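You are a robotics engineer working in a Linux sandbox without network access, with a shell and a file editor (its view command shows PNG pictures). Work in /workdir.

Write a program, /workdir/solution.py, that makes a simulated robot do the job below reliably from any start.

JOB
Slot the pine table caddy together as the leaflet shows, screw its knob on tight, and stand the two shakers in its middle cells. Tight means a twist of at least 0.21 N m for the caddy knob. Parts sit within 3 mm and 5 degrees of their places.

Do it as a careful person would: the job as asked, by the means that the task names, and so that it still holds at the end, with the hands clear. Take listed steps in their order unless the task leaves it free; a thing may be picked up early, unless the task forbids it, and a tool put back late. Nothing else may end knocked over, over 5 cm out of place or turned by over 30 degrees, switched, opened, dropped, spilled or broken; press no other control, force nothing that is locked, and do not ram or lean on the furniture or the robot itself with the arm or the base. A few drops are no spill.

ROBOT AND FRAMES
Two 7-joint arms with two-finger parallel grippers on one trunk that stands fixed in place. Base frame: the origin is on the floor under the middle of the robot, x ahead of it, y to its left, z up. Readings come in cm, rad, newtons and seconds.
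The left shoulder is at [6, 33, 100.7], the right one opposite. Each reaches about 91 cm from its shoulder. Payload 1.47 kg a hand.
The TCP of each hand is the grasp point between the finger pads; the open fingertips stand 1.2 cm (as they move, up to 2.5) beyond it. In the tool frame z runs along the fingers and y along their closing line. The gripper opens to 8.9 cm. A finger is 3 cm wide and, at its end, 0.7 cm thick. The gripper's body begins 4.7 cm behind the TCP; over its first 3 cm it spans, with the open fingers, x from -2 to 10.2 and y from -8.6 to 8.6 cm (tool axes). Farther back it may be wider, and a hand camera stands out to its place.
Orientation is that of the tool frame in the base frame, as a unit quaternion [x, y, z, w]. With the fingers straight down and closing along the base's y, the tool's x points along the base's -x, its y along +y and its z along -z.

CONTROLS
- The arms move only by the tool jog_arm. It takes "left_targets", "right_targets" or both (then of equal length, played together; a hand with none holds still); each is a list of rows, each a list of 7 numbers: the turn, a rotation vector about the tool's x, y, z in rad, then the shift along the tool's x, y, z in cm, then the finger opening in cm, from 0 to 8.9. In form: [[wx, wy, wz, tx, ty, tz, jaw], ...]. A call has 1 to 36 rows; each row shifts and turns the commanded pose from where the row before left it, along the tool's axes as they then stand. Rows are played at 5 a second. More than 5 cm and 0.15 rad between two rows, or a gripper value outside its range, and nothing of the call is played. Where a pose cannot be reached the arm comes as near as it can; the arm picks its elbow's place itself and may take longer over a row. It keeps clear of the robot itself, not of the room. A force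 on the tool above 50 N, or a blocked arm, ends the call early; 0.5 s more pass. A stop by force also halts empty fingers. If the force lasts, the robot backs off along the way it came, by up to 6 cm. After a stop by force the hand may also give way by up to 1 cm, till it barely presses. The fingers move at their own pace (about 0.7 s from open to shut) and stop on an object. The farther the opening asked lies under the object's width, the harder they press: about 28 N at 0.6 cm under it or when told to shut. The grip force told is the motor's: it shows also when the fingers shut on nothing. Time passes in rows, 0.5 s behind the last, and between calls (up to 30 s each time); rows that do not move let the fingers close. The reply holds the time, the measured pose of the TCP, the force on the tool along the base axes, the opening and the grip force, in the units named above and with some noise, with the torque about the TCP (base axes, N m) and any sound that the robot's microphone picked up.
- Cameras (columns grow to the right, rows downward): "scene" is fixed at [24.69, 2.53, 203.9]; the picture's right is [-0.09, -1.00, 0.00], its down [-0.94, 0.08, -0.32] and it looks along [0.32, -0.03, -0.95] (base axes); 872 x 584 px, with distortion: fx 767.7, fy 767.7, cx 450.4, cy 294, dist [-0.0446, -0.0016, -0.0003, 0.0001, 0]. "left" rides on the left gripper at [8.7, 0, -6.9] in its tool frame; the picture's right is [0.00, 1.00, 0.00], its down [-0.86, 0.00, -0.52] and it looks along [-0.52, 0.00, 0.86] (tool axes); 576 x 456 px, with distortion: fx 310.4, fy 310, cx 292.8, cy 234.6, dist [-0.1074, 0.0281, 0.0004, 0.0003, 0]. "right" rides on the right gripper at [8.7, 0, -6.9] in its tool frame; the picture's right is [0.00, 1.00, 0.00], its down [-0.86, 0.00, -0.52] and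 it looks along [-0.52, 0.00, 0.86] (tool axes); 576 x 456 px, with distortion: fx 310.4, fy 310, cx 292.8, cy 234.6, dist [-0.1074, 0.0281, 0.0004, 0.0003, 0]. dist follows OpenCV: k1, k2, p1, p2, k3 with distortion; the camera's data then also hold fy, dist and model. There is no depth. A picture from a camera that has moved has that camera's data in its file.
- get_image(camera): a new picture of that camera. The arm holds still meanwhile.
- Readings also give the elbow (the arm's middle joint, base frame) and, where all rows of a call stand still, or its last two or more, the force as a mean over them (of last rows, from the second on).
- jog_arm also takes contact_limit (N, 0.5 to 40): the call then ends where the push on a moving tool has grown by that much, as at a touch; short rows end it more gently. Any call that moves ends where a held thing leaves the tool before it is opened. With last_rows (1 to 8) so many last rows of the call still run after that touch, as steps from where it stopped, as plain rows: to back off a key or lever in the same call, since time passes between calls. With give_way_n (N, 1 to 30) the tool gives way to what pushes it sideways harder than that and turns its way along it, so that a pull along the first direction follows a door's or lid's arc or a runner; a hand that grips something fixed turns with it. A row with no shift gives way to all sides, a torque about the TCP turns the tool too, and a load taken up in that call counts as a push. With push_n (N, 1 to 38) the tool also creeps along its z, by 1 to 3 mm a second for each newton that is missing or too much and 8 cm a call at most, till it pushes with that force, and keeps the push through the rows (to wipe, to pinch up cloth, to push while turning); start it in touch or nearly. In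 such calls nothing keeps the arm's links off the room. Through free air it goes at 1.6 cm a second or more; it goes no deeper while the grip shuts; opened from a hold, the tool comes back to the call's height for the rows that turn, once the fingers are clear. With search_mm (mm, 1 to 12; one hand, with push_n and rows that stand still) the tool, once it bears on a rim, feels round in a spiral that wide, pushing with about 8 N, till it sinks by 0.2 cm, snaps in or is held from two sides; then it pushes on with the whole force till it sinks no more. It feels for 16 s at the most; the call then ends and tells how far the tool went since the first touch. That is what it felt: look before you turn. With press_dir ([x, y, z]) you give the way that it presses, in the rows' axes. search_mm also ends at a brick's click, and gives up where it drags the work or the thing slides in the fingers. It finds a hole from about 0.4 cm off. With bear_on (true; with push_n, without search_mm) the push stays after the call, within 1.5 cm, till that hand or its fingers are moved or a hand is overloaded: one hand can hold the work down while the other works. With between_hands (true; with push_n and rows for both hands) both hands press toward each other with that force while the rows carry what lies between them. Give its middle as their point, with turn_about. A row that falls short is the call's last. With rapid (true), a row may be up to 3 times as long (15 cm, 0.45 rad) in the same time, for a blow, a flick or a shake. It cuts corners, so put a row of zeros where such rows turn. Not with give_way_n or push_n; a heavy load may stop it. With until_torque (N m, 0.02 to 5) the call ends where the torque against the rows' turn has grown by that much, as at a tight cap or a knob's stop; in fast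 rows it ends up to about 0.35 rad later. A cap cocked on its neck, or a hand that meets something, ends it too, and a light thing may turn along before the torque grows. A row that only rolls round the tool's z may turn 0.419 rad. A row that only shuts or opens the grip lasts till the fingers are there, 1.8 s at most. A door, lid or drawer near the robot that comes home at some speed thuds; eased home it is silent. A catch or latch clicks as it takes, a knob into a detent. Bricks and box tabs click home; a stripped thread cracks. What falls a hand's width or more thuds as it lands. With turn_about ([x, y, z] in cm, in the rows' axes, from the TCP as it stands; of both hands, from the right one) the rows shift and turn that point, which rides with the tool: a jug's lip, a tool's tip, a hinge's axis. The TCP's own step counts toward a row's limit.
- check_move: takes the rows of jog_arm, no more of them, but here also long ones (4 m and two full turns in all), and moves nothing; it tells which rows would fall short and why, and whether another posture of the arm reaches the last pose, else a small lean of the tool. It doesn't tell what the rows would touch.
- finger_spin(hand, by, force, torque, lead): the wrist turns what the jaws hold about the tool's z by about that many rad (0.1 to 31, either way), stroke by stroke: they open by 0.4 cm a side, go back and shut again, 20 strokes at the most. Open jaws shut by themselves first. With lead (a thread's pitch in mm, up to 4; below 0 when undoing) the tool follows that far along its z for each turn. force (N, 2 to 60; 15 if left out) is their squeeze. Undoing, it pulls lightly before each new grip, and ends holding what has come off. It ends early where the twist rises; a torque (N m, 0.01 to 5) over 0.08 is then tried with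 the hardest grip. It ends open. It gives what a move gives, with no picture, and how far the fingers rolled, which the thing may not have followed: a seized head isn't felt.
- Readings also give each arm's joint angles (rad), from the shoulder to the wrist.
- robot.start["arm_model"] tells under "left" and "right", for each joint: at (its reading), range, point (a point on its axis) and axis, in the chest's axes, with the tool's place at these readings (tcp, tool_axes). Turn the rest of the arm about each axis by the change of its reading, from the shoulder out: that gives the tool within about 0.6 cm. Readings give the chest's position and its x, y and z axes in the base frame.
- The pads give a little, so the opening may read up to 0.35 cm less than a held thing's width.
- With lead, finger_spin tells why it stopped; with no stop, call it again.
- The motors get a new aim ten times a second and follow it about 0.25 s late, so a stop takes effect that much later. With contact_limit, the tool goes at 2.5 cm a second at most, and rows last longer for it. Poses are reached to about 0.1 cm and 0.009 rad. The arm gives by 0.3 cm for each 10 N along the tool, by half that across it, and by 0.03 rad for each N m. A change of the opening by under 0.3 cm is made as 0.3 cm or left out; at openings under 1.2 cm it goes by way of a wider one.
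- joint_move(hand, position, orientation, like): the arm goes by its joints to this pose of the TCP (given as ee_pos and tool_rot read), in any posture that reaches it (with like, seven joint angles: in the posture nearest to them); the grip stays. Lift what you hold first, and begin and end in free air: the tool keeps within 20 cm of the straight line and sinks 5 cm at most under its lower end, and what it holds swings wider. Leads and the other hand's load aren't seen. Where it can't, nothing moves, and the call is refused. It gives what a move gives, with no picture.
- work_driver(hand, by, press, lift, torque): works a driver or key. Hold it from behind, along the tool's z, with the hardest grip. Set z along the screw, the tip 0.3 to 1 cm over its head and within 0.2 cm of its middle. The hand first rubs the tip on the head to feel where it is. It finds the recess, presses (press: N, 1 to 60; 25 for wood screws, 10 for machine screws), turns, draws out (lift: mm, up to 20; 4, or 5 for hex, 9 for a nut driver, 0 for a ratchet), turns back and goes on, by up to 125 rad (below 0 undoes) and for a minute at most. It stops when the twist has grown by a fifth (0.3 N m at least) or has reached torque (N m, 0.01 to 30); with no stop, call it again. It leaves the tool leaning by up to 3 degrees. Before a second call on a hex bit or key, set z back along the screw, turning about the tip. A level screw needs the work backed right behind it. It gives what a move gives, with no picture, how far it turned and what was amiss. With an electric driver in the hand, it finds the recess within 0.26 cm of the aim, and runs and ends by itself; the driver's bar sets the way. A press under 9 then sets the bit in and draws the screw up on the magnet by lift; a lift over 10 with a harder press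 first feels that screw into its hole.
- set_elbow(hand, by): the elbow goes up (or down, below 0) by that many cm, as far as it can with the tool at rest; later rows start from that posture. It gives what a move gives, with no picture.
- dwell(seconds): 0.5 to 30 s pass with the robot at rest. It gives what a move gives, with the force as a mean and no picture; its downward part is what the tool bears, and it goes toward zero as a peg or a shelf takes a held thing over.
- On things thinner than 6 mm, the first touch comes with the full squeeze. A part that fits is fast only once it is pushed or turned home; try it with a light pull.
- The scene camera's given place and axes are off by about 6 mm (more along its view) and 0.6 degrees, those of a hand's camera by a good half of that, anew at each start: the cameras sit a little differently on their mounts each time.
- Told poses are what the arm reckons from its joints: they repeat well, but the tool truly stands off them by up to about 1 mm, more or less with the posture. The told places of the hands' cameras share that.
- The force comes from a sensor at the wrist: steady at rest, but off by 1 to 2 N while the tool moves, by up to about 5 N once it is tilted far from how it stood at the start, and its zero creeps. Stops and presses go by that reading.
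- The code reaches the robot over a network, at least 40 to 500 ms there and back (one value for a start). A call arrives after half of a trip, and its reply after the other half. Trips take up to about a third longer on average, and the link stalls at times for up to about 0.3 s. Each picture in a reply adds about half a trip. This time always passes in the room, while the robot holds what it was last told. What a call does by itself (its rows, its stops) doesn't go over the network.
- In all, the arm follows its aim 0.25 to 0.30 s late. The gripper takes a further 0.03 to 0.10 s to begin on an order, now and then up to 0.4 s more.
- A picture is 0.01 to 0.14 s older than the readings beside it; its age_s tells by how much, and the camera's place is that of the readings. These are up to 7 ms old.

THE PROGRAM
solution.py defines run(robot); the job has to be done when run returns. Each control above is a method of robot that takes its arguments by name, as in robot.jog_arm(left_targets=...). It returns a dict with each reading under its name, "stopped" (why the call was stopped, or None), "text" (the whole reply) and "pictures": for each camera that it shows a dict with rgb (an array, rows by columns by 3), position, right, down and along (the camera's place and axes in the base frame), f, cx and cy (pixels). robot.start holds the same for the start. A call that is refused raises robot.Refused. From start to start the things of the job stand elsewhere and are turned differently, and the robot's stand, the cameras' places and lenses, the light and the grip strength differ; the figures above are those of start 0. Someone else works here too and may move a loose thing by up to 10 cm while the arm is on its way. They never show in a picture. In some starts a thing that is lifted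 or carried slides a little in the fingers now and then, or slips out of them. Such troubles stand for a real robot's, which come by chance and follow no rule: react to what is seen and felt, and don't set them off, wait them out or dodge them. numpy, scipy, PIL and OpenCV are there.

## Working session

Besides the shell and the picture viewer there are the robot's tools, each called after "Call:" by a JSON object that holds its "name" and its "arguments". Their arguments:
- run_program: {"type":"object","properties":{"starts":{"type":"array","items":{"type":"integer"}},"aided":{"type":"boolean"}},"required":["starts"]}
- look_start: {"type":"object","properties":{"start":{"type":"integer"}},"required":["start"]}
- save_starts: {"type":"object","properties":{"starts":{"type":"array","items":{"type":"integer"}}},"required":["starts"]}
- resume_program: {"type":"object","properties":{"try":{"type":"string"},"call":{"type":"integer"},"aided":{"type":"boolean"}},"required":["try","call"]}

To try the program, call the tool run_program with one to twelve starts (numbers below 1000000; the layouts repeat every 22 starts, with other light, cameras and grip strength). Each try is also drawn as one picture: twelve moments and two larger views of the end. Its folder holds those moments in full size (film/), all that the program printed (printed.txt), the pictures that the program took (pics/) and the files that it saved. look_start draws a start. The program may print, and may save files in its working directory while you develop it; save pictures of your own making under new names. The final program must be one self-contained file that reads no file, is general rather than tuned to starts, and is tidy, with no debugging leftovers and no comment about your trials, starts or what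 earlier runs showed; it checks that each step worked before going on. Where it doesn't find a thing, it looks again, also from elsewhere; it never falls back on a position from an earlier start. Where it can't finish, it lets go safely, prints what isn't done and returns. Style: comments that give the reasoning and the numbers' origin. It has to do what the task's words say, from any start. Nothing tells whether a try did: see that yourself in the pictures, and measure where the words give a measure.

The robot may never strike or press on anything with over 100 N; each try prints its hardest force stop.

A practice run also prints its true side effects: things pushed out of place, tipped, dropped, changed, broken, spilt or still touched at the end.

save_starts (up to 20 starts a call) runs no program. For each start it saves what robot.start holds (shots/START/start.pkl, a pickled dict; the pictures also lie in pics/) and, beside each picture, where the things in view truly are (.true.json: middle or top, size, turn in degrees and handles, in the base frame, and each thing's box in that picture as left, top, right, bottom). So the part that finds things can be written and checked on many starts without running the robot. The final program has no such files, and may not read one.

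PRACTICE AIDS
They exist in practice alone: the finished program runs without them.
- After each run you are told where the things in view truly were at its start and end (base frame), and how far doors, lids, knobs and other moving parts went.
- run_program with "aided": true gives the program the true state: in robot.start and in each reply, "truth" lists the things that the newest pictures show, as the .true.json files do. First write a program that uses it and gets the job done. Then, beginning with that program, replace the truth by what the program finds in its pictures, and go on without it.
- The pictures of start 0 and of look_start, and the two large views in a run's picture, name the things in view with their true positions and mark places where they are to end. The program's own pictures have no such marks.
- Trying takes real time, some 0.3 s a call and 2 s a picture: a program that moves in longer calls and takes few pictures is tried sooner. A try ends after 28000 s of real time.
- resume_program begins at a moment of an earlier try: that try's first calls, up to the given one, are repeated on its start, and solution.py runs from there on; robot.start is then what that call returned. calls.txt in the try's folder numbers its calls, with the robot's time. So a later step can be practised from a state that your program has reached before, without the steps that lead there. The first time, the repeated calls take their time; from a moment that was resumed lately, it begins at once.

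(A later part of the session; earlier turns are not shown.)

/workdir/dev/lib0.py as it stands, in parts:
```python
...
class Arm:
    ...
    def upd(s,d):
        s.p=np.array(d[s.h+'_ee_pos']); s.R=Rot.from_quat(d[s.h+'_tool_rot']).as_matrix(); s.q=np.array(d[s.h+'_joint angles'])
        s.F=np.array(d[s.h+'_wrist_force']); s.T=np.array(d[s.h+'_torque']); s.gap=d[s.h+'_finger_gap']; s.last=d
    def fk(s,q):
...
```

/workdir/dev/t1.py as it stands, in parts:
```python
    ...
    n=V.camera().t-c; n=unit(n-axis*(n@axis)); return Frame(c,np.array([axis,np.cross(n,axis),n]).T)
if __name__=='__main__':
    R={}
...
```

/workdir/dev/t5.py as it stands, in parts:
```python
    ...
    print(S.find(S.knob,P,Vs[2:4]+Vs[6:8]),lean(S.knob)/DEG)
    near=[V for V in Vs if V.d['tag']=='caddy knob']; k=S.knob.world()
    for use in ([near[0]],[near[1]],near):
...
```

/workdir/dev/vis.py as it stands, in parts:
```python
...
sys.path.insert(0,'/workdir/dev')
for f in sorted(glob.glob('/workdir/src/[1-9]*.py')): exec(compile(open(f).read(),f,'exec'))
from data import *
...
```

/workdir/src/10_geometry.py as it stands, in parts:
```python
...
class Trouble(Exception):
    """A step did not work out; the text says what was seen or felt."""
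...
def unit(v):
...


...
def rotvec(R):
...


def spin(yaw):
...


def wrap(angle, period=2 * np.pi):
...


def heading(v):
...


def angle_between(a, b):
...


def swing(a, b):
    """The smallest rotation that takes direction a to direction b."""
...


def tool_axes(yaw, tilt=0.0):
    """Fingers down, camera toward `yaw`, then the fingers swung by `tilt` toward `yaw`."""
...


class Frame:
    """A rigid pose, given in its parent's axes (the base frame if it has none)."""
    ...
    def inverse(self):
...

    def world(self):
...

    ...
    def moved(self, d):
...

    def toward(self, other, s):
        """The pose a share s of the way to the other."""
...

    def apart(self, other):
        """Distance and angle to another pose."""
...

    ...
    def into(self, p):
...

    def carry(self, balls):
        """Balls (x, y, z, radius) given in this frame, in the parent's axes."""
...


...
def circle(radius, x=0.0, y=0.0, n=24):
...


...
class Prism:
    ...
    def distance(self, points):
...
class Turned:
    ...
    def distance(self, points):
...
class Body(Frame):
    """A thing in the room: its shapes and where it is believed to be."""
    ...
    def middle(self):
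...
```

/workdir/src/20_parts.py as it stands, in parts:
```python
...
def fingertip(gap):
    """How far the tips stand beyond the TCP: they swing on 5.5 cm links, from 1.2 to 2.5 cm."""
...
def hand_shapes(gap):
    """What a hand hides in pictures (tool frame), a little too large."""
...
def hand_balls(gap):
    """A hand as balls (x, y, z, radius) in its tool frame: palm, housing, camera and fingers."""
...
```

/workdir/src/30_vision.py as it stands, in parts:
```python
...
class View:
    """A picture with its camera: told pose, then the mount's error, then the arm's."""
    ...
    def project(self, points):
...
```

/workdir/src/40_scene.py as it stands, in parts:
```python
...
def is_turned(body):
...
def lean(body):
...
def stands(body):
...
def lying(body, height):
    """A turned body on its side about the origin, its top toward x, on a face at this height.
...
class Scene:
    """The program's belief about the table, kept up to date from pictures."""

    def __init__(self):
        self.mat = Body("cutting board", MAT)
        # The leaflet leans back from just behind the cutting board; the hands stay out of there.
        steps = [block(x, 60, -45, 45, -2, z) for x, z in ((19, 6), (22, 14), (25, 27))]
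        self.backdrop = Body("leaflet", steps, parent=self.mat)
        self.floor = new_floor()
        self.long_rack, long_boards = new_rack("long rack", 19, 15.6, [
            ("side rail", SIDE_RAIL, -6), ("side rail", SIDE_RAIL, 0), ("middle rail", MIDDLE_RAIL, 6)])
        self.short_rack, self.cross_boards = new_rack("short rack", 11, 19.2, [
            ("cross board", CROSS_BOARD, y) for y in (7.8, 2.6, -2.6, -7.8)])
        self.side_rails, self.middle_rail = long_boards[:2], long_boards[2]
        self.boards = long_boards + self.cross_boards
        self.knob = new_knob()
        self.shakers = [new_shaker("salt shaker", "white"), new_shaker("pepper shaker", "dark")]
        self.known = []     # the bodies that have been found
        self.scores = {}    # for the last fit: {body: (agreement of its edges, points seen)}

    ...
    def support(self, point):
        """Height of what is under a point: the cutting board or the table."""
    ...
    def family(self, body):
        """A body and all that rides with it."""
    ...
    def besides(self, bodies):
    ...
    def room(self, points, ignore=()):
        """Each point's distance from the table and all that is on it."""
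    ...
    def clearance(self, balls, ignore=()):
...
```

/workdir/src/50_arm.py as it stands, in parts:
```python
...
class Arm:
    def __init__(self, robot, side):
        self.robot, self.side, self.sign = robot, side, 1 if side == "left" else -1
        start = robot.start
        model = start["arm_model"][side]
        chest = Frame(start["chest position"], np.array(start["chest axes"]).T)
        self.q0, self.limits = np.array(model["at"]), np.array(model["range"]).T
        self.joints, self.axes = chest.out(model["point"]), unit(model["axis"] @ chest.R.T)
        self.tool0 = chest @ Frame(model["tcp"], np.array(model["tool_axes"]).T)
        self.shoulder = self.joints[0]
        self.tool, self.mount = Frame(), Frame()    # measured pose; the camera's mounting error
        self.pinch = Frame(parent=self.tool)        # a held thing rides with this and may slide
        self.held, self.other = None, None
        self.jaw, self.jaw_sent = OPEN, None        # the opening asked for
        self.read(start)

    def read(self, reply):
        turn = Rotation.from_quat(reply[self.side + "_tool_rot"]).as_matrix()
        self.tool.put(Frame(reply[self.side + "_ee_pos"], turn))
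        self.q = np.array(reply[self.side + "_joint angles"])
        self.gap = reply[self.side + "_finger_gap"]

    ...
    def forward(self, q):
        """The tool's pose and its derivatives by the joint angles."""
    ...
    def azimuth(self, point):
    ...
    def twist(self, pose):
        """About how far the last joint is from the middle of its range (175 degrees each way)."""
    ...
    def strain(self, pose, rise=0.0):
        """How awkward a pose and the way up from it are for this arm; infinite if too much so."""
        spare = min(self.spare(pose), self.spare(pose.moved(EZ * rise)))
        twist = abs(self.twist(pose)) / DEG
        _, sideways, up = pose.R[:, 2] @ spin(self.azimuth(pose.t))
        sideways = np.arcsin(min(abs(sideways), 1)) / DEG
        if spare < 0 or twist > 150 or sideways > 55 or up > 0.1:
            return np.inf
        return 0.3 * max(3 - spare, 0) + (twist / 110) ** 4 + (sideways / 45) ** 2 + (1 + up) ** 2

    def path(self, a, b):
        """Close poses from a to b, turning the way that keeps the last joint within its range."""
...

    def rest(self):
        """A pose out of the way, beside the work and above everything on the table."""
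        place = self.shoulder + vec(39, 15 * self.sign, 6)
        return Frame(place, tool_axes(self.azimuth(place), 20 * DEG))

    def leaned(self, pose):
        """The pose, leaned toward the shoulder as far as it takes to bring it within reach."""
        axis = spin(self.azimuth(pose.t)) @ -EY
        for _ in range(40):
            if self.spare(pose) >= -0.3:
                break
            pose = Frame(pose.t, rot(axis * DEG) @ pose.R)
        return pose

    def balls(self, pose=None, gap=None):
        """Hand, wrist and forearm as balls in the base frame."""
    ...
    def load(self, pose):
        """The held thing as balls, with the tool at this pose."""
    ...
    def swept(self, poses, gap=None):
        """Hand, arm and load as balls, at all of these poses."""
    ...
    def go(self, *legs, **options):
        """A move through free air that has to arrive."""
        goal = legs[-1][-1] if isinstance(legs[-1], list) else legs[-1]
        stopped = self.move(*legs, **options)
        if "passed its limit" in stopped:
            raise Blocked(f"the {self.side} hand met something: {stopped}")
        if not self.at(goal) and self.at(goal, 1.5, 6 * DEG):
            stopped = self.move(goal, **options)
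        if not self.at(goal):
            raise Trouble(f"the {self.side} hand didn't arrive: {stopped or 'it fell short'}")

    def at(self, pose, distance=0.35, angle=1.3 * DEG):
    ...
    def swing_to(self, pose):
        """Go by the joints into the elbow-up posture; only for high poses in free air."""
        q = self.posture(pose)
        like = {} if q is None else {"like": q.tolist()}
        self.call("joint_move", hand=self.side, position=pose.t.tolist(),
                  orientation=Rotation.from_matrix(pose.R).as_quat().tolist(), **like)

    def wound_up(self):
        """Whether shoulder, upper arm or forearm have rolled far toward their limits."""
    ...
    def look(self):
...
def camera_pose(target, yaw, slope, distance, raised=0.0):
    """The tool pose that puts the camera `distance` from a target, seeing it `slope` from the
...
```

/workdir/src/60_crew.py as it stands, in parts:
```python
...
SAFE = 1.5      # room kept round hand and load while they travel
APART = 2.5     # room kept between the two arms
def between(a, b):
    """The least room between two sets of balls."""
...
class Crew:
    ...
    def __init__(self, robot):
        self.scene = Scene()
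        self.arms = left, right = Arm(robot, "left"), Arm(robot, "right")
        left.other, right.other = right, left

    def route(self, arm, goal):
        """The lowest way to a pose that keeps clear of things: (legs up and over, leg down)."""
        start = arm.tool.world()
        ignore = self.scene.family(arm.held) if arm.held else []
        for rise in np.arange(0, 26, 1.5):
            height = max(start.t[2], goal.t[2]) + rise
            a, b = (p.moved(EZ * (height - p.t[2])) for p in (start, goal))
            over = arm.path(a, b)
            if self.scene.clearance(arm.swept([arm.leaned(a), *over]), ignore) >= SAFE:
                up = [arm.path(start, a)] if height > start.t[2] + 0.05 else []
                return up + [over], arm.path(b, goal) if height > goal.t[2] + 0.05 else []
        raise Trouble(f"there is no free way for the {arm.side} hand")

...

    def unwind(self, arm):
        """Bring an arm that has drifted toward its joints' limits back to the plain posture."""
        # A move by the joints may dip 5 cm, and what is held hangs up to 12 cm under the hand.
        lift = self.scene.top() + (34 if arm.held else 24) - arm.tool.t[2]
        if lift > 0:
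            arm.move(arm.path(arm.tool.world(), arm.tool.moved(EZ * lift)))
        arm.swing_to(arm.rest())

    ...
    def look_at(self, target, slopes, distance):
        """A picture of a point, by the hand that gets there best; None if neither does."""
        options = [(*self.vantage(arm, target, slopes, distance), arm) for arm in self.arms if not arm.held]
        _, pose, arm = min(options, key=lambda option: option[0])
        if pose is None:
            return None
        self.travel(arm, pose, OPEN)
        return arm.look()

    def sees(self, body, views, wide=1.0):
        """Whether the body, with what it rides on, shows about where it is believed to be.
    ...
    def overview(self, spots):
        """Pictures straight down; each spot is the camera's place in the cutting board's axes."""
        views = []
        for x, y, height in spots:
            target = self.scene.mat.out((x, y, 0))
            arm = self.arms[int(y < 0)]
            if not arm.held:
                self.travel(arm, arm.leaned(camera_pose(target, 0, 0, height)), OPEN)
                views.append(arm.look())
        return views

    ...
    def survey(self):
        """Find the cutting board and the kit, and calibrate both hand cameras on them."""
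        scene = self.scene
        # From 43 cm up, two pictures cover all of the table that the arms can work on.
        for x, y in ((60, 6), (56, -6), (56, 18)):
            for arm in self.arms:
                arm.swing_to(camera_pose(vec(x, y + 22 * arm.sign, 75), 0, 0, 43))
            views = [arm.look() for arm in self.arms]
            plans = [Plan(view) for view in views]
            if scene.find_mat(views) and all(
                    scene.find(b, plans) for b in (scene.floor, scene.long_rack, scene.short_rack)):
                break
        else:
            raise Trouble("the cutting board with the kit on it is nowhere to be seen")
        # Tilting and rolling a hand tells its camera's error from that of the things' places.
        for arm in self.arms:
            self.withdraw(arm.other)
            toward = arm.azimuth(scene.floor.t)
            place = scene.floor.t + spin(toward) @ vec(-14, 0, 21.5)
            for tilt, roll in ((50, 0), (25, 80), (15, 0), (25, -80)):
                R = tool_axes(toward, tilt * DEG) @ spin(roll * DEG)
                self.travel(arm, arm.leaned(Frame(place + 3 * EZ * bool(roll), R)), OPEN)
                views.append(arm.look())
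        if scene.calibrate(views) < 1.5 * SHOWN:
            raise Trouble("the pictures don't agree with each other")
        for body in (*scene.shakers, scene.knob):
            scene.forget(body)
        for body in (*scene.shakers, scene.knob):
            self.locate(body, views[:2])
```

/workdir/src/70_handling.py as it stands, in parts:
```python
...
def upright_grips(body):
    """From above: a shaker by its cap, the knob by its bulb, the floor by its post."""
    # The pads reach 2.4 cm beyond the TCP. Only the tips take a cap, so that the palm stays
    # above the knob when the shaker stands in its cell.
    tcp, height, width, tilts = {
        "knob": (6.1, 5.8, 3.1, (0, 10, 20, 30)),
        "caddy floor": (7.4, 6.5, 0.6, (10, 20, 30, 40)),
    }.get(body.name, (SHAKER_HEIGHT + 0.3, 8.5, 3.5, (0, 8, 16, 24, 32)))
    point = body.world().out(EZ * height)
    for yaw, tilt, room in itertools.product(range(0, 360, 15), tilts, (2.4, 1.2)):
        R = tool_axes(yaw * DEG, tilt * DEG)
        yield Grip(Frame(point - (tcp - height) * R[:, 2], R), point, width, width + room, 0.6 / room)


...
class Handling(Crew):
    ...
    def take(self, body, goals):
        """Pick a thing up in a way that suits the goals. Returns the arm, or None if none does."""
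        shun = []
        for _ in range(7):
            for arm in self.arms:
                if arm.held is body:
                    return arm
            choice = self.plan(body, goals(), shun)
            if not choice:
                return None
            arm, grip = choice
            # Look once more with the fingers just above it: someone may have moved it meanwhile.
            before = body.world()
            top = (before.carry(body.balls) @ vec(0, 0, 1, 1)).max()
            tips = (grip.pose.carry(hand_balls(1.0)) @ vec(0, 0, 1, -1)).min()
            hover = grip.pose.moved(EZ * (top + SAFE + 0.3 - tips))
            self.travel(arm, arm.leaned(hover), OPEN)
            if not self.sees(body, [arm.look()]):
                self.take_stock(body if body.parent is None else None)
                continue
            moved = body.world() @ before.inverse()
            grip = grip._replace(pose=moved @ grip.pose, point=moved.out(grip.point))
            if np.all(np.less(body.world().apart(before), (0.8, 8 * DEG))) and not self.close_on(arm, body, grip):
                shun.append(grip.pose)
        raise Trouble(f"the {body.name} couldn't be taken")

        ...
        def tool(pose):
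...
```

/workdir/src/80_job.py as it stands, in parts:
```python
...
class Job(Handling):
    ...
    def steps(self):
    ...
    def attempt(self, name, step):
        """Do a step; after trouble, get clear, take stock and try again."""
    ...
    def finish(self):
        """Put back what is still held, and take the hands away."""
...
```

```bash
cd /workdir; cat > dev/mock.py <<'E'
"""offline mock: python dev/mock.py START [slip=N] [move=name] [slide=N] [pics=1] [upto=k] [v=1]"""
import sys,glob,json,pickle,time,os
os.environ['OMP_NUM_THREADS']=os.environ['OPENBLAS_NUM_THREADS']='1'
for f in sorted(glob.glob('/workdir/src/[1-9]*.py')): exec(compile(open(f).read(),f,'exec'))
cv2.setNumThreads(1); np.set_printoptions(precision=2,suppress=True,linewidth=170)
OPT=dict(a.split('=') for a in sys.argv[2:] if '=' in a)
COL={'caddy floor':(205,133,66),'side rail':(200,140,75),'cross board':(215,183,128),'middle rail':(140,76,40),'cutting board':(150,186,158),'long rack':(200,200,200),'short rack':(200,200,200),'hand':(35,35,38)}
def convex(shape,name):
    if isinstance(shape,Prism): return [(n,o,shape.low,shape.high,COL[name]) for n,o in shape.solids]
    out=[]; c=np.array(circle(1,n=20))
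    for h0,h1,r0,r1 in zip(shape.h,shape.h[1:],shape.r,shape.r[1:]):
        if h1-h0<.05: continue
        k=(r1-r0)/(h1-h0); n=np.c_[c,np.full(20,-k)]; o=np.full(20,r0-k*h0); s=norm(n,axis=1); r=max(r0,r1,.4*(name=='middle rail'))
        if name=='middle rail': n,o,s,h1=np.c_[c,np.zeros(20)],np.full(20,.4),np.ones(20),h1+.005
        col={'knob':(200,150,35) if h1<2 else (130,70,42),'salt shaker':(235,235,235) if h1<8.1 else (150,150,152),'pepper shaker':(45,45,42) if h1<8.1 else (150,150,152),'middle rail':(40,25,15)}.get(name,(170,170,170))
        out.append((np.vstack([n/s[:,None],EZ,-EZ]),np.r_[o/s,h1,-h0],vec(-r,-r,h0),vec(r,r,h1),col))
    return out
def inside(b,p):
    p=b.world().into(p); return np.any([((p@n.T-o)<0).all(1) for s in b.shapes for n,o,*_ in convex(s,b.name)],0)
class Refused(Exception): pass
class Mock:
    Refused=Refused
    def __init__(s,n):
        s.start=pickle.load(open(f'/workdir/shots/{n%22}/start.pkl','rb')); s.rng=rng=np.random.default_rng(n); T={}
        for f in glob.glob(f'/workdir/shots/{n%22}/pics/*.true.json')+glob.glob(f'/workdir/shots/{n%22+22}/pics/*scene.true.json'):
            for t in json.load(open(f))['things']: T.setdefault(t['name'],t)
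        W=s.W=Scene(); m=T['middle rail']; R=spin(wrap(m['yaw']*DEG,np.pi)); W.mat.put(Frame(np.r_[m['centre'][:2],74.7]-R@vec(0,32,0),R))
        W.long_rack.put(W.mat@Frame((0,26,0))); W.short_rack.put(W.mat@Frame((5.5,-25.2,0)))
        t=T['caddy floor']; W.floor.put(Frame((*t['centre'][:2],74.7),spin(t['yaw']*DEG)))
        W.known=[W.mat,W.floor,W.long_rack,W.short_rack,*W.boards]
        for b,nm in ((W.knob,'caddy knob'),(W.shakers[0],'salt shaker'),(W.shakers[1],'pepper shaker')):
            t=T[nm]; c=np.array(t['centre'])
            if t['tilt']<5: b.put(Frame(c-EZ*4.8))
            else:
                y=t['yaw']*DEG
                if t['tilt']>95 and (W.support(c+spin(y)@EX*3)>W.support(c-spin(y)@EX*3)): y+=np.pi
                elif t['tilt']<95 and (n//22+n)%2: y+=np.pi
                b.put(Frame(c*[1,1,0],spin(y))@lying(b,74.7)); W.lay(b)
            W.known.append(b)
        s.A={h:Arm(s,h) for h in ('left','right')}; s.t=0; s.calls=0; s.lifts=0; s.turned=0; s.warned={}; s.npic=0; s.slip=None
        for a in s.A.values():
            a.cmd=a.tool.world(); a.fix=a.forward(a.q)[0].inverse()@a.tool; a.err=Frame(rng.normal(0,.3,3),rot(rng.normal(0,.005,3))); a.bias=rng.normal(0,.05,3); a.true=Frame(a.tool.t,a.tool.R); a.body=None
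        p=s.start['pictures']['left']; s.K={k:p[k] for k in ('f','fy','cx','cy','dist')}
        u,v=np.meshgrid(np.arange(576.),np.arange(456.)); K=np.array([[p['f'],0,p['cx']],[0,p['fy'],p['cy']],[0,0,1]])
        xy=cv2.undistortPoints(np.stack([u,v],-1).reshape(-1,1,2),K,np.array(p['dist'])).reshape(456,576,2); s.rays=np.dstack([xy,u*0+1]).astype('f4')
        s.cam=Frame((8.67,0,-6.99),np.array([EY,(-.856,0,-.5169),(-.5169,0,.856)]).T); s.cache={}
    def warn(s,k,m):
        if s.calls>s.warned.get(k,-9)+1: print('   !! call',s.calls,k,m)
        s.warned[k]=s.calls
    def reply(s,stopped=None):
        s.calls+=1; s.t+=.8; d={'stopped':stopped,'time':s.t,'text':''}
        for h,a in s.A.items(): d.update({h+'_ee_pos':a.tool.t.tolist(),h+'_tool_rot':Rotation.from_matrix(a.tool.R).as_quat().tolist(),h+'_joint angles':a.q.tolist(),h+'_finger_gap':a.gap,h+'_wrist_force':[0,0,0],h+'_torque':[0,0,0]})
        return d
    def ik(s,a,pose,it=6):
        q=a.q.copy()
        for i in range(it):
            now,J=a.forward(q); now=now@a.fix; e=np.r_[pose.t-now.t,30*rotvec(pose.R@now.R.T)]; J[3:]*=30
            if norm(e)<.01: break
            P=J.T@np.linalg.inv(J@J.T+.5*np.eye(6)); d=P@e+(np.eye(7)-P@J)@(-.03*q*vec(0,0,1,0,1,0,0))*(i==0)
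            q=np.clip(q+d*min(1,.3/max(abs(d).max(),1e-9)),*a.limits); q[3]=max(q[3],.45)
        s.setq(a,q)
    def setq(s,a,q): a.q=q; a.tool.put(a.forward(q)[0]@a.fix); a.true.put(a.tool.moved(a.bias))
    def seats(s,b):
        F=FLOOR_THICK; P={'side rail':[((0,y,F-1),0) for y in (-6.8,6.8)],'cross board':[((x,0,F),np.pi/2) for x in CROSS_AT],'middle rail':[((0,0,F),0)],'knob':[((0,0,9.2-min(s.turned,37.7)/62.8),0)],'caddy floor':[]}.get(b.name,[((0,y,F),0) for y in (-3.55,3.55)])
        for t,y in P:
            seat=s.W.floor.world()@Frame(t,spin(y)); w=b.world(); e=(w.t-seat.t); L=0 if is_turned(b) else b.high[0]
            if w.R[:,0]@seat.R[:,0]<0: seat=seat@Frame(R=spin(np.pi))
            lat=max(abs(seat.into(w.out((x,0,0)))-(x,0,0))[:2].max() for x in (-L,L))
            if lat<(.8 if 'shaker' in b.name else .17) and lean(b)<6*DEG: return seat,lat,e[2]
    def contact(s,a):
        W=s.W; fam=W.family(a.body) if a.body else []
        hb=a.true.carry(hand_balls(round(a.gap,1)))
        for b in W.besides(fam+[getattr(a,'fixed',None)]):
            d=(b.distance(hb[:,:3])-hb[:,3]).min()
            if d<-.1: return f'{a.side} hand in {b.name} {d:.2f}'
        if (hb[:,2]-hb[:,3]).min()<73.5: return 'hand in table'
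        if a.body:
            st=s.seats(a.body)
            if st: return 'seated' if st[2]<0 else None
            lb=a.body.world().carry(a.body.balls)
            if is_turned(a.body) and stands(a.body): lb=a.body.world().carry(np.vstack([a.body.balls[2:],np.c_[circle(1,n=8),np.zeros((8,2))]]))
            for b in W.besides(fam):
                d=(b.distance(lb[:,:3])-lb[:,3]).min()
                if d<(-.25 if 'rack' in b.name else -.03): return f'{a.body.name} in {b.name} {d:.2f}'
            if (lb[:,2]-lb[:,3]).min()<73.47: return 'load in table'
    def fall(s,b,slip=False):
        W=s.W; st=s.seats(b); w=b.world()
        if st and st[2]<(1.5 if not slip else .5):
            if not(b is W.knob and s.turned): print('   seated',b.name,'lateral %.2f high %.2f lean %.1f'%(st[1],st[2],lean(b)/DEG))
            b.put(Frame(np.r_[w.t[:2],st[0].t[2]]) if 'shaker' in b.name else st[0],W.floor); return
        if is_turned(b) and (slip or not stands(b)):
            b.put(Frame(np.r_[b.middle()[:2],0],spin(heading(w.R[:,2]) if not slip else s.rng.uniform(0,7)))@lying(b,74.7))
            while slip and W.clearance(b.carry(b.balls),[b,W.mat])<.3: b.t[:2]+=s.rng.normal(0,1.5,2); b.t[0]=np.clip(b.t[0],57,80)
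            W.lay(b); return
        if slip and b is not W.floor:
            c=b.middle()
            for k in range(3000):
                R=spin(heading(w.R[:,0])+s.rng.normal(0,.1+k/300))@rot(EX*np.pi/2*s.rng.choice([-1,1])); p=np.r_[c[:2]+s.rng.normal(0,1+k/60,2),74.7+b.high[1]]; b.put(Frame(p-R@b.pivot,R))
                if W.clearance(b.carry(b.balls),[b,W.mat])>.5 and W.support(p)>74 and W.clearance(np.r_[p,1][None],[b,W.mat])>1: break
            print('   fell to',b.middle()); return
        z=W.support(w.t); print('   set down',b.name,w.t,'drop %.2f lean %.1f'%(w.t[2]-z,lean(b)/DEG)); b.put(Frame(np.r_[w.t[:2],z],swing(w.R[:,2],EZ)@w.R))
    def fingers(s,a,jaw):
        if a.body or getattr(a,'fixed',None):
            if jaw>a.gap:
                b,a.body,a.fixed,a.gap=a.body,None,None,jaw; o=s.A['left' if a.side=='right' else 'right']
                if b and getattr(o,'fixed',None) is b: o.body,o.fixed=b,None; b.put(b.world(),o.true)
                elif b: s.fall(b)
            return
        if jaw<a.gap:
            ys=np.arange(-a.gap/2,a.gap/2,.02); tip=fingertip(max(jaw,2) if jaw else 2)
            for b in s.W.known[1:]:
                if norm(b.middle()-a.true.t)>16: continue
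                P=np.array([(x,y,tip-z) for x in (-1.3,0,1.3) for z in (.1,.6,1.2,2) for y in ys]) if not 'rack' in b.name else np.zeros((1,3))+99
                for dx in ((0,) if b is not s.W.floor else (0,.3,-.3,.6,-.6)):
                    y=P[inside(b,a.true.out(P+(dx,0,0))),1]
                    if len(y): break
                if len(y) and np.ptp(y)>jaw:
                    if np.ptp(y)>6.5 and jaw==0:
                        tip=fingertip(np.ptp(y)); 
                    a.gap=np.ptp(y); mid=(y.max()+y.min())/2
                    if abs(mid)>.25: print('   grasp off centre',b.name,round(mid,2))
                    if b.parent is s.W.floor and (not is_turned(b) or b is s.W.knob) or any(o.body is b for o in s.A.values()): a.fixed=b; return
                    b.put(b.world(),a.true); b.t[1]-=mid; a.body=b; s.lifts+=1; a.z0=a.true.t[2]; a.way=0
                    if str(s.lifts) in OPT.get('slip','').split(','): s.slip=float(OPT.get('after',12))
                    if str(s.lifts) in OPT.get('slide','').split(','): a.slide=True
                    return
        a.gap=jaw
    def jog_arm(s,left_targets=None,right_targets=None,contact_limit=None,until_torque=None,push_n=None):
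        a=s.A['left' if left_targets else 'right']; o=s.A['right' if left_targets else 'left']; rows=left_targets or right_targets; stop=None
        if not 1<=len(rows)<=36: raise Refused('rows')
        for r in rows:
            roll=abs(r[0])+abs(r[1])<1e-9
            if norm(r[:3])>(.419 if roll else .15) or norm(r[3:6])>5 or not 0<=r[6]<=8.9: raise Refused(f'row {np.array(r)}')
        for r in rows:
            r=np.array(r); s.fingers(a,r[6]); s.t+=.2; n=int(norm(r[3:6])/(.05 if contact_limit else 1.5))+1; c0=a.cmd; c1=c0@Frame(r[3:6],rot(r[:3]))
            if getattr(a,'fixed',None) is s.W.knob and r[2]:
                s.turned+=r[2]; s.W.knob.t[2]=9.2-min(s.turned,37.7)/62.8; s.torque=max(0,s.turned-37.7)*.24
                if until_torque and s.torque>until_torque: s.turned+=r[2]*.5; stop='the torque grew by the amount asked'
            for k in range(1,n+1 if np.any(r[:6]) else 0):
                a.cmd=c0.toward(c1,k/n); s.ik(a,a.cmd); c=s.contact(a)
                if a.body: a.way+=norm(r[3:6])/n
                if a.body and getattr(a,'slide',0) and a.way>10:
                    a.slide=False; a.body.put(a.true@Frame((.3,0,.3),rot(EY*7*DEG))@a.true.inverse()@a.body.world(),a.true); print('   SLIDE',a.body.name)
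                if a.body and s.slip and a.way>s.slip:
                    b,a.body,a.gap,s.slip=a.body,None,0,None; print('   SLIP',b.name); s.fall(b,True); stop='the held thing left the tool'; break
                if c and contact_limit: stop='the force on the tool changed by as much as was asked'; OPT.get('v') and print('   touch',c); break
                if c and not(c=='seated' or a.body and a.way<1): s.warn('HIT',c)
                d=between(a.balls(),o.balls())
                if d<.5: s.warn('ARMS',d)
                for b in s.W.known:
                    if b.name==OPT.get('move','').replace('_',' ') and norm(b.middle()-a.true.t)<15:
                        OPT['move']=''; t=b.t.copy()
                        for _ in range(99):
                            b.t=t+spin(s.rng.uniform(0,7))@EX*s.rng.uniform(4,10)
                            if s.W.clearance(b.carry(b.balls),s.W.family(b)+[s.W.mat])>.5 and s.W.support(b.middle())==s.W.support(b.middle()-b.t+t): break
                        print('   MOVED',b.name,b.t-t)
            if stop: a.cmd=a.tool.world(); break
        if not a.at(a.cmd): s.warn('SHORT',(a.side,a.tool.apart(a.cmd),a.q)); a.cmd=a.tool.world(); stop='fell short'
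        return s.reply(stop)
    def joint_move(s,hand,position,orientation,like=None):
        a=s.A[hand]; a.cmd=Frame(position,Rotation.from_quat(orientation).as_matrix())
        if like is None: raise Refused('no like')
        s.setq(a,np.array(like)); s.ik(a,a.cmd,20); s.t+=3; OPT.get('v') and print('   joint_move',hand); return s.reply()
    def dwell(s,seconds): s.t+=seconds; return s.reply()
    def get_image(s,camera):
        a=s.A[camera]; C=a.true@s.cam@a.err; told=a.tool@s.cam
        pic=dict(s.K,position=told.t,right=told.R[:,0],down=told.R[:,1],along=told.R[:,2],rgb=np.zeros((456,576,3))); V=View.__new__(View); V.focal=vec(s.K['f'],s.K['fy']); V.centre=vec(s.K['cx'],s.K['cy']); V.dist=s.K['dist']; V.camera=lambda:C
        img=np.zeros((456,576,3),'f4')+(170,131,82); Z=np.full((456,576),1e9,'f4'); light=unit(vec(-.35,.5,1))
        for b in s.W.known+[Body('hand',hand_shapes(round(x.gap,1)),x.true.t,x.true.R) for x in s.A.values()]:
            w=b.world(); eye=w.into(C.t); M=(w.R.T@C.R).astype('f4')
            for sh in b.shapes:
                if id(sh) not in s.cache: s.cache[id(sh),b.name]=s.cache.get((id(sh),b.name)) or convex(sh,b.name)
                for n,o,lo,hi,col in s.cache[id(sh),b.name]:
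                    P=w.out(np.array(list(itertools.product(*[np.linspace(x,y,4) for x,y in zip(lo,hi)])))); P=P[C.into(P)[:,2]>.3]
                    if not len(P): continue
                    uv=V.project(P); (u0,v0),(u1,v1)=np.clip(uv.min(0)-4,0,(576,456)).astype(int),np.clip(uv.max(0)+5,0,(576,456)).astype(int)
                    if u1<=u0 or v1<=v0: continue
                    ray=s.rays[v0:v1,u0:u1]; room=o-n@eye; enter=np.zeros(ray.shape[:2],'f4'); leave=enter+1e8; k=np.zeros(enter.shape,'u1')
                    for j,(nn,rm) in enumerate(zip((n@M).astype('f4'),room.astype('f4'))):
                        rate=ray@nn+1e-9; t=rm/rate; up=(rate<0)&(t>enter); enter[up]=t[up]; k[up]=j; np.minimum(leave,t,out=leave,where=rate>0)
                    hit=(enter<leave)&(enter>0)&(enter<Z[v0:v1,u0:u1]); c=(.6+.4*(n@w.R.T@light))[k[hit]][:,None]*col
                    if b is s.W.floor and sh is b.shapes[0]:
                        p=np.abs(eye+(ray[hit]@M.T)*enter[hit][:,None]); c[(abs(p[:,0]-6.8)<1.525)&(abs(p[:,1]-6.8)<.475)]=(45,28,15)
                    Z[v0:v1,u0:u1][hit]=enter[hit]; img[v0:v1,u0:u1][hit]=c
        pic['rgb']=np.clip(cv2.GaussianBlur(img,(0,0),.7)+s.rng.standard_normal(img.shape,'f4')*2,0,255).astype('u1'); s.npic+=1
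        if OPT.get('pics'): os.makedirs('/tmp/mp',exist_ok=True); cv2.imwrite('/tmp/mp/%03d_%s.png'%(s.calls,camera),pic['rgb'][...,::-1])
        d=s.reply(); s.t-=.4; d['pictures']={camera:pic}; return d
def main():
    n=int(sys.argv[1]); M=Mock(n); t0=time.time(); job=Job(M)
    if OPT.get('v'):
        tr=job.travel
        def travel(arm,goal,jaw=None): print('   travel',M.calls,arm.side,goal.t,'twist %.0f tilt %.0f'%(arm.twist(goal)/DEG,angle_between(goal.R[:,2],-EZ)/DEG),arm.held and arm.held.name); tr(arm,goal,jaw)
        job.travel=travel
    for k,(name,step) in enumerate(job.steps()[:int(OPT.get('upto',99))]):
        ok=job.attempt(name,step); print(n,name,'OK' if ok else 'FAILED','t %.0f calls %d pics %d cpu %.0f'%(M.t,M.calls,M.npic,time.time()-t0),job.site.world().t if k==1 and ok else '',flush=True)
        if not ok: break
    job.finish(); print(n,'END torque %.2f'%getattr(M,'torque',0),'in caddy',len(M.W.family(M.W.floor))-1,[M.W.floor.into(b.world().t) for b in M.W.shakers])
if __name__=='__main__': main()
E
timeout 550 python dev/mock.py 12 pics=1 v=1 2>&1 | head -120
```

```text
   joint_move left
   joint_move right
   travel 5 left [61.27 13.71 96.44] twist 0 tilt 50 None
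   travel 8 left [61.27 13.71 99.44] twist -79 tilt 25 None
   travel 10 left [61.27 13.71 96.44] twist 0 tilt 15 None
   travel 13 left [61.27 13.71 99.44] twist 79 tilt 25 None
   travel 16 right [62.56  1.76 96.44] twist 0 tilt 50 None
   travel 19 right [62.56  1.76 99.44] twist -79 tilt 25 None
   travel 21 right [62.56  1.76 96.44] twist 0 tilt 15 None
   travel 24 right [62.56  1.76 99.44] twist 79 tilt 25 None
   travel 26 left [51.81  3.65 87.4 ] twist 0 tilt 49 None
   travel 30 left [ 59.21 -23.55  86.45] twist 0 tilt 49 None
   travel 33 left [ 50.03 -16.54  83.92] twist 0 tilt 49 None
12 find the parts OK t 75 calls 36 pics 13 cpu 13 
   travel 36 right [59.7  -1.37 89.62] twist -1 tilt 0 None
   travel 43 right [ 56.99 -11.99  86.52] twist 8 tilt 0 salt shaker
   !! call 43 ARMS -0.2645557908431533
   touch salt shaker in cutting board -0.05
   set down salt shaker [ 57.01 -12.01  74.66] drop -0.04 lean 0.3
   travel 52 left [73.7   9.09 89.43] twist 4 tilt 20 None
   travel 59 left [61.3   8.58 83.97] twist 9 tilt 20 caddy floor
   touch caddy floor in cutting board -0.05
   set down caddy floor [61.59  8.48 74.68] drop -0.02 lean 0.1
12 lay the caddy floor ready OK t 131 calls 67 pics 19 cpu 17 [61.6   8.51 74.63]
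   travel 67 left [69.01 35.01 85.21] twist -2 tilt 10 None
   travel 74 left [68.4   8.51 83.23] twist -69 tilt 10 side rail
   travel 76 right [56.45  0.56 84.61] twist 0 tilt 69 None
   touch seated
   seated side rail lateral 0.01 high -0.01 lean 0.1
12 slot in side rail 1 OK t 164 calls 88 pics 26 cpu 20 
   travel 88 left [69.   29.03 85.23] twist 4 tilt 10 None
   travel 95 left [54.79  8.59 83.23] twist -63 tilt 10 side rail
   travel 98 right [43.86 -0.73 84.62] twist 0 tilt 69 None
   touch seated
   seated side rail lateral 0.01 high -0.02 lean 0.0
12 slot in side rail 2 OK t 205 calls 110 pics 33 cpu 23 
   travel 110 right [74.48 -8.39 85.74] twist -20 tilt 30 None
   travel 117 right [61.59 18.78 88.22] twist -43 tilt 30 cross board
   travel 119 left [51.33 28.81 89.2 ] twist -39 tilt 69 None
slot in cross board 1: the right hand is in the way
   travel 119 left [ 56.1   28.01 107.22] twist 6 tilt 31 None
slot in cross board 1: the right hand is in the way
   travel 119 left [ 56.1   28.01 107.22] twist 6 tilt 31 None
slot in cross board 1: the right hand is in the way
   travel 119 left [ 56.1   28.01 107.22] twist 6 tilt 31 None
slot in cross board 1: the right hand is in the way
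   travel 119 left [ 56.1   28.01 107.22] twist 6 tilt 31 None
slot in cross board 1: the right hand is in the way
12 slot in cross board 1 FAILED t 228 calls 119 pics 34 cpu 23 
   travel 119 right [74.48 -8.42 84.  ] twist -20 tilt 30 cross board
   set down cross board [74.5  -8.39 74.7 ] drop -0.00 lean 0.0
12 END torque 0.00 in caddy 2 [array([20.49, -4.58, -0.  ]), array([38.98,  4.11, -1.2 ])]
```

```bash
cd /workdir; python - <<'E'
s=open('src/60_crew.py').read()
a=s.index('    def route(self'); b=s.index('    def unwind(self')
s=s[:a]+'''    def route(self, arm, goal, mind_other=False):
        """The lowest way to a pose that keeps clear of things: (legs up and over, leg down).
        With `mind_other` it also keeps clear of the other arm, if need be by drawing back first."""
        start = arm.tool.world()
        ignore = self.scene.family(arm.held) if arm.held else []
        other = arm.other.swept([arm.other.tool])
        apart = min(APART, between(arm.swept([start]), other) - 0.2)
        inward = spin(arm.azimuth(start.t)) @ -EX
        for back, rise in itertools.product((0, 9, 18) if mind_other else [0], np.arange(0, 26, 1.5)):
            height = max(start.t[2], goal.t[2]) + rise
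            a, b = (p.moved(EZ * (height - p.t[2])) for p in (start, goal))
            over = [arm.path(a, a.moved(back * inward))] if back else []
            over.append(arm.path(a.moved(back * inward), b))
            if self.scene.clearance(arm.swept(sum(over, [arm.leaned(a)])), ignore) < SAFE:
                continue
            legs = [arm.path(start, a)] * int(height > start.t[2] + 0.05) + over
            down = arm.path(b, goal) if height > goal.t[2] + 0.05 else []
            if between(arm.swept(sum(legs, down[::-1])[::2]), other) > apart:
                return legs, down
            if not mind_other:
                break
        return None

    def travel(self, arm, goal, jaw=None):
        """Take a hand to a pose; the other hand makes way if it has to and can."""
        if jaw is not None and not arm.held:
            arm.jaw = jaw
        for last in (False, True):
            if arm.at(goal, 0.1, 0.5 * DEG) and arm.jaw == arm.jaw_sent:
                return
            way = self.route(arm, goal)
            if not way and arm.other.jaw > 0 and goal is not arm.rest:
                self.withdraw(arm.other)
            way = way or self.route(arm, goal, True)
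            if not way:
                raise Trouble(f"there is no free way for the {arm.side} hand")
            try:
                arm.go(*way[0])
                return arm.go(way[1]) if way[1] else None
            except (Dropped, Blocked):
                raise
            except Trouble:
                if last:
                    raise
                self.unwind(arm)

    def withdraw(self, arm):
        """Send a hand out of the way."""
        self.travel(arm, arm.rest, OPEN)
        if arm.wound_up():
            self.unwind(arm)

'''+s[b:]
s=s.replace("arm.swing_to(arm.rest())","arm.swing_to(arm.rest)")
s=s.replace('''        left.other, right.other = right, left
''','''        left.other, right.other = right, left
        self.worker = None      # the arm that last took something
''')
open('src/60_crew.py','w').write(s)
s=open('src/50_arm.py').read()
a=s.index('    def rest(self'); b=s.index('    def leaned(self')
s=s[:a]+s[b:]
s=s.replace('''        self.shoulder = self.joints[0]
''','''        self.shoulder = self.joints[0]
        aside = self.shoulder + vec(39, 12 * self.sign, 4)      # beside the work, above all of it
        self.rest = Frame(aside, tool_axes(self.azimuth(aside), 20 * DEG))
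''')
s=s.replace('''        return 0.3 * max(3 - spare, 0) + (twist / 110) ** 4 + (sideways / 45) ** 2 + (1 + up) ** 2
''','''        crossing = max(10 - self.sign * pose.t[1], 0)       # into the other arm's half
        return (0.3 * max(3 - spare, 0) + (twist / 110) ** 4 + (sideways / 45) ** 2
                + (1 + up) ** 2 + 0.02 * crossing)
''')
open('src/50_arm.py','w').write(s)
s=open('src/70_handling.py').read()
s=s.replace('''            arm, grip = choice
''','''            arm, grip = choice
            if arm is not self.worker:
                self.withdraw(arm.other)
                self.worker = arm
''')
open('src/70_handling.py','w').write(s)
s=open('src/60_crew.py').read()
s=s.replace('''        self.travel(arm, pose, OPEN)
        return arm.look()
''','''        self.travel(arm, pose, OPEN)
        self.worker = None
        return arm.look()
''').replace('''        views = []
        for x, y, height in spots:''','''        views, self.worker = [], None
        for x, y, height in spots:''')
open('src/60_crew.py','w').write(s)
E
rm -rf /tmp/mp; timeout 550 python dev/mock.py 12 pics=1 v=1 2>&1 | tail -n +12 | head -150
```

```text
   travel 25 right [62.56  1.76 99.44] twist 79 tilt 25 None
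   travel 27 right [51.62 -6.16 87.4 ] twist 0 tilt 49 None
   travel 30 right [ 56.26 -30.79  86.45] twist 0 tilt 49 None
   travel 33 right [ 47.04 -25.28  83.92] twist 0 tilt 49 None
12 find the parts OK t 70 calls 36 pics 13 cpu 18 
   travel 36 left [ 45.    44.99 104.7 ] twist 0 tilt 20 None
   travel 36 right [59.3  -1.6  89.89] twist -1 tilt 16 None
   travel 42 right [ 56.65 -12.19  86.46] twist 8 tilt 16 salt shaker
   touch salt shaker in cutting board -0.07
   set down salt shaker [ 56.97 -12.02  74.64] drop -0.06 lean 0.4
   travel 50 right [ 45.   -45.01 104.7 ] twist 0 tilt 20 None
   travel 51 left [73.7   9.09 89.43] twist 4 tilt 20 None
   travel 58 left [61.3   8.59 83.97] twist 9 tilt 20 caddy floor
   touch caddy floor in cutting board -0.05
   set down caddy floor [61.59  8.48 74.68] drop -0.02 lean 0.1
12 lay the caddy floor ready OK t 122 calls 66 pics 19 cpu 23 [61.6   8.51 74.63]
   travel 66 left [69.01 35.01 85.21] twist -2 tilt 10 None
   travel 73 left [68.4   8.51 83.23] twist -69 tilt 10 side rail
   travel 75 right [56.45  0.56 84.61] twist 0 tilt 69 None
   touch seated
   seated side rail lateral 0.01 high -0.01 lean 0.1
12 slot in side rail 1 OK t 156 calls 87 pics 26 cpu 26 
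   travel 87 left [69.   29.03 85.23] twist 4 tilt 10 None
   travel 94 left [54.79  8.59 83.23] twist -63 tilt 10 side rail
   travel 94 right [ 45.   -45.01 104.7 ] twist 0 tilt 20 None
   travel 97 right [43.87 -0.73 84.62] twist 0 tilt 69 None
   touch seated
   seated side rail lateral 0.01 high -0.02 lean 0.0
12 slot in side rail 2 OK t 196 calls 109 pics 33 cpu 29 
   travel 109 left [ 45.    44.99 104.7 ] twist 0 tilt 20 None
   travel 110 right [74.48 -8.39 85.74] twist -20 tilt 30 None
   travel 116 right [61.59 18.77 88.22] twist -43 tilt 30 cross board
   travel 118 left [51.33 28.81 89.2 ] twist -39 tilt 69 None
slot in cross board 1: there is no free way for the left hand
   travel 118 left [ 56.1   28.01 107.22] twist 6 tilt 31 None
slot in cross board 1: there is no free way for the left hand
   travel 118 left [ 56.1   28.01 107.22] twist 6 tilt 31 None
slot in cross board 1: there is no free way for the left hand
   travel 118 left [ 56.1   28.01 107.22] twist 6 tilt 31 None
slot in cross board 1: there is no free way for the left hand
   travel 118 left [ 56.1   28.01 107.22] twist 6 tilt 31 None
slot in cross board 1: there is no free way for the left hand
12 slot in cross board 1 FAILED t 219 calls 118 pics 34 cpu 34 
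   travel 118 right [74.48 -8.43 84.  ] twist -20 tilt 30 cross board
   set down cross board [74.5  -8.39 74.7 ] drop -0.00 lean 0.0
   travel 123 left [ 45.    44.99 104.7 ] twist 0 tilt 20 None
   travel 123 right [ 45.   -45.01 104.7 ] twist 0 tilt 20 None
12 END torque 0.00 in caddy 2 [array([20.51, -4.62, -0.  ]), array([38.98,  4.11, -1.2 ])]
```

```bash
cd /workdir; python - <<'E'
s=open('src/60_crew.py').read()
a=s.index('    def route(self'); b=s.index('    def travel(self')
s=s[:a]+'''    def ways(self, arm, start, goal, detour):
        """Ways between two poses, the short ones first, each as (up, across, down) poses.
        A detour draws the hand back toward its shoulder at one end or both."""
        inward = spin(arm.azimuth(goal.t)) @ -EX
        yield [], [start, goal], []
        for back, on in [(0, 0)] + [(0, 12), (12, 0), (12, 12), (20, 20)] * detour:
            for rise in np.arange(0, 26, 1.5):
                height = max(start.t[2], goal.t[2]) + rise
                a, b = (p.moved(EZ * (height - p.t[2])) for p in (start, goal))
                across = [a] + [a.moved(back * inward)] * bool(back) + [b.moved(on * inward)]
                across += [goal.moved(on * inward), goal] * bool(on)
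                yield ([start, a] * int(height > start.t[2] + 0.05), across,
                       [b, goal] * int(height > goal.t[2] + 0.05 and not on))

    def route(self, arm, goal, detour=False):
        """The first way to a pose that keeps clear of things and of the other arm, as
        (legs up and across, leg down); None if there is none."""
        start = arm.tool.world()
        ignore = self.scene.family(arm.held) if arm.held else []
        other = arm.other.swept([arm.other.tool])
        apart = min(APART, between(arm.swept([start]), other) - 0.2)
        crossings = 0
        for way in self.ways(arm, start, goal, detour):
            up, across, down = ([arm.path(a, b) for a, b in zip(p, p[1:])] for p in way)
            if self.scene.clearance(arm.swept(sum(across, [arm.leaned(way[1][0])])), ignore) >= SAFE:
                if between(arm.swept(sum(up + across + down, [])[::-2]), other) > apart:
                    return up + across, down
                crossings += 1
                if crossings > 1 and not detour:
                    break
        return None

'''+s[b:]
s=s.replace("return arm.go(way[1]) if way[1] else None","return arm.go(*way[1]) if way[1] else None")
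s=s.replace('''        for x, y, height in spots:
            target = self.scene.mat.out((x, y, 0))
            arm = self.arms[int(y < 0)]
            if not arm.held:
                self.travel(arm, arm.leaned(camera_pose(target, 0, 0, height)), OPEN)
                views.append(arm.look())
''','''        for arm in self.arms:
            if arm.held:
                self.withdraw(arm)
        for x, y, height in spots:
            arm = self.arms[int(y < 0)]
            arm = arm.other if arm.held else arm
            pose = arm.leaned(camera_pose(self.scene.mat.out((x, y, 0)), 0, 0, height))
            if arm.strain(pose, -1) < np.inf:
                self.travel(arm, pose, OPEN)
                views.append(arm.look())
''')
open('src/60_crew.py','w').write(s)
s=open('src/50_arm.py').read()
s=s.replace("if spare < 0 or twist","if spare < -0.3 or twist")
open('src/50_arm.py','w').write(s)
E
rm -rf /tmp/mp; timeout 550 python dev/mock.py 12 pics=1 v=1 2>&1 | tail -n +38 | head -150
```

```text
   touch seated
   seated side rail lateral 0.01 high -0.02 lean 0.1
12 slot in side rail 2 OK t 172 calls 97 pics 33 cpu 25 
   travel 97 left [ 45.    44.99 104.7 ] twist 0 tilt 20 None
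   travel 98 right [74.48 -8.39 85.74] twist -20 tilt 30 None
   travel 104 right [61.59 18.78 88.22] twist -43 tilt 30 cross board
   travel 106 left [51.33 28.81 89.2 ] twist -39 tilt 69 None
   touch seated
   seated cross board lateral 0.06 high -0.03 lean 0.5
12 slot in cross board 1 OK t 209 calls 117 pics 40 cpu 29 
   travel 117 right [ 71.97 -13.62  85.7 ] twist -16 tilt 20 None
   travel 124 right [59.07 11.87 88.18] twist -40 tilt 20 cross board
   touch seated
   seated cross board lateral 0.01 high -0.02 lean 0.1
12 slot in cross board 2 OK t 239 calls 136 pics 47 cpu 33 
   travel 136 right [ 71.97 -18.83  85.68] twist -12 tilt 20 None
   travel 143 right [59.06  5.07 88.19] twist -36 tilt 20 cross board
   touch seated
   seated cross board lateral 0.02 high -0.02 lean 0.1
12 slot in cross board 3 OK t 267 calls 154 pics 54 cpu 36 
   travel 154 right [ 74.47 -24.03  85.69] twist -8 tilt 20 None
   travel 161 right [61.55 -1.74 88.19] twist -29 tilt 20 cross board
   travel 163 left [51.77  8.76 89.17] twist -19 tilt 69 None
   touch seated
   seated cross board lateral 0.05 high -0.04 lean 0.3
12 slot in cross board 4 OK t 298 calls 174 pics 61 cpu 40 
   travel 174 right [ 45.   -45.01 104.7 ] twist 0 tilt 20 None
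   travel 175 left [69.01 41.02 86.94] twist -7 tilt 20 None
   travel 181 left [61.56  8.46 93.49] twist -66 tilt 20 middle rail
   travel 182 right [50.06 -0.12 93.27] twist 0 tilt 69 None
   touch seated
   seated middle rail lateral 0.01 high -0.00 lean 0.1
12 slot in the middle rail OK t 335 calls 193 pics 68 cpu 45 
   travel 193 left [ 45.    44.99 104.7 ] twist 0 tilt 20 None
   travel 194 right [ 55.27 -21.65  81.97] twist 104 tilt 0 None
   travel 201 right [60.46  7.93 92.79] twist -7 tilt 87 knob
   !! call 201 SHORT ('right', (np.float64(4.4533211912125354), np.float64(0.27056465089491816)), array([ 0.98,  0.46, -0.3 ,  2.07,  3.05,  0.87, -3.05]))
   joint_move right
   travel 205 left [45.86 15.48 96.13] twist 0 tilt 69 None
put the knob on the post: the caddy isn't where it was
   travel 208 right [ 45.   -45.01 104.7 ] twist 0 tilt 20 knob
   travel 209 left [ 56.1   28.01 107.23] twist 6 tilt 31 None
   travel 211 left [ 56.08 -12.99 107.23] twist 43 tilt 31 None
   travel 213 right [60.51  7.86 92.8 ] twist -7 tilt 87 knob
   travel 213 left [ 45.    44.99 104.7 ] twist 0 tilt 20 None
   travel 215 left [45.91 15.43 96.14] twist 0 tilt 69 None
put the knob on the post: the caddy isn't where it was
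   travel 218 right [ 45.   -45.01 104.7 ] twist 0 tilt 20 knob
   travel 219 left [ 56.1   28.01 107.23] twist 6 tilt 31 None
   travel 221 left [ 56.08 -12.99 107.23] twist 43 tilt 31 None
   travel 223 right [60.51  7.86 92.8 ] twist -7 tilt 87 knob
   travel 223 left [ 45.    44.99 104.7 ] twist 0 tilt 20 None
   travel 225 left [45.91 15.43 96.14] twist 0 tilt 69 None
put the knob on the post: the caddy isn't where it was
   travel 228 right [ 45.   -45.01 104.7 ] twist 0 tilt 20 knob
   travel 229 left [ 56.1   28.01 107.23] twist 6 tilt 31 None
   travel 231 left [ 56.08 -12.99 107.23] twist 43 tilt 31 None
   travel 233 right [60.51  7.86 92.79] twist -7 tilt 87 knob
   travel 233 left [ 45.    44.99 104.7 ] twist 0 tilt 20 None
   travel 235 left [45.91 15.43 96.14] twist 0 tilt 69 None
put the knob on the post: the caddy isn't where it was
   travel 238 right [ 45.   -45.01 104.7 ] twist 0 tilt 20 knob
   travel 239 left [ 56.1   28.01 107.23] twist 6 tilt 31 None
   travel 241 left [ 56.08 -12.99 107.23] twist 43 tilt 31 None
   travel 243 right [60.51  7.86 92.8 ] twist -7 tilt 87 knob
   travel 243 left [ 45.    44.99 104.7 ] twist 0 tilt 20 None
   travel 245 left [45.91 15.43 96.14] twist 0 tilt 69 None
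put the knob on the post: the caddy isn't where it was
12 put the knob on the post FAILED t 473 calls 248 pics 87 cpu 57 
   travel 248 right [ 55.14 -21.66  80.96] twist 105 tilt 1 knob
   touch knob in cutting board -0.04
   travel 253 left [ 45.    44.99 104.7 ] twist 0 tilt 20 None
   travel 254 right [ 45.   -45.01 104.7 ] twist 0 tilt 20 None
   joint_move right
12 END torque 0.00 in caddy 7 [array([20.51, -4.62, -0.  ]), array([38.99,  4.11, -1.2 ])]
```

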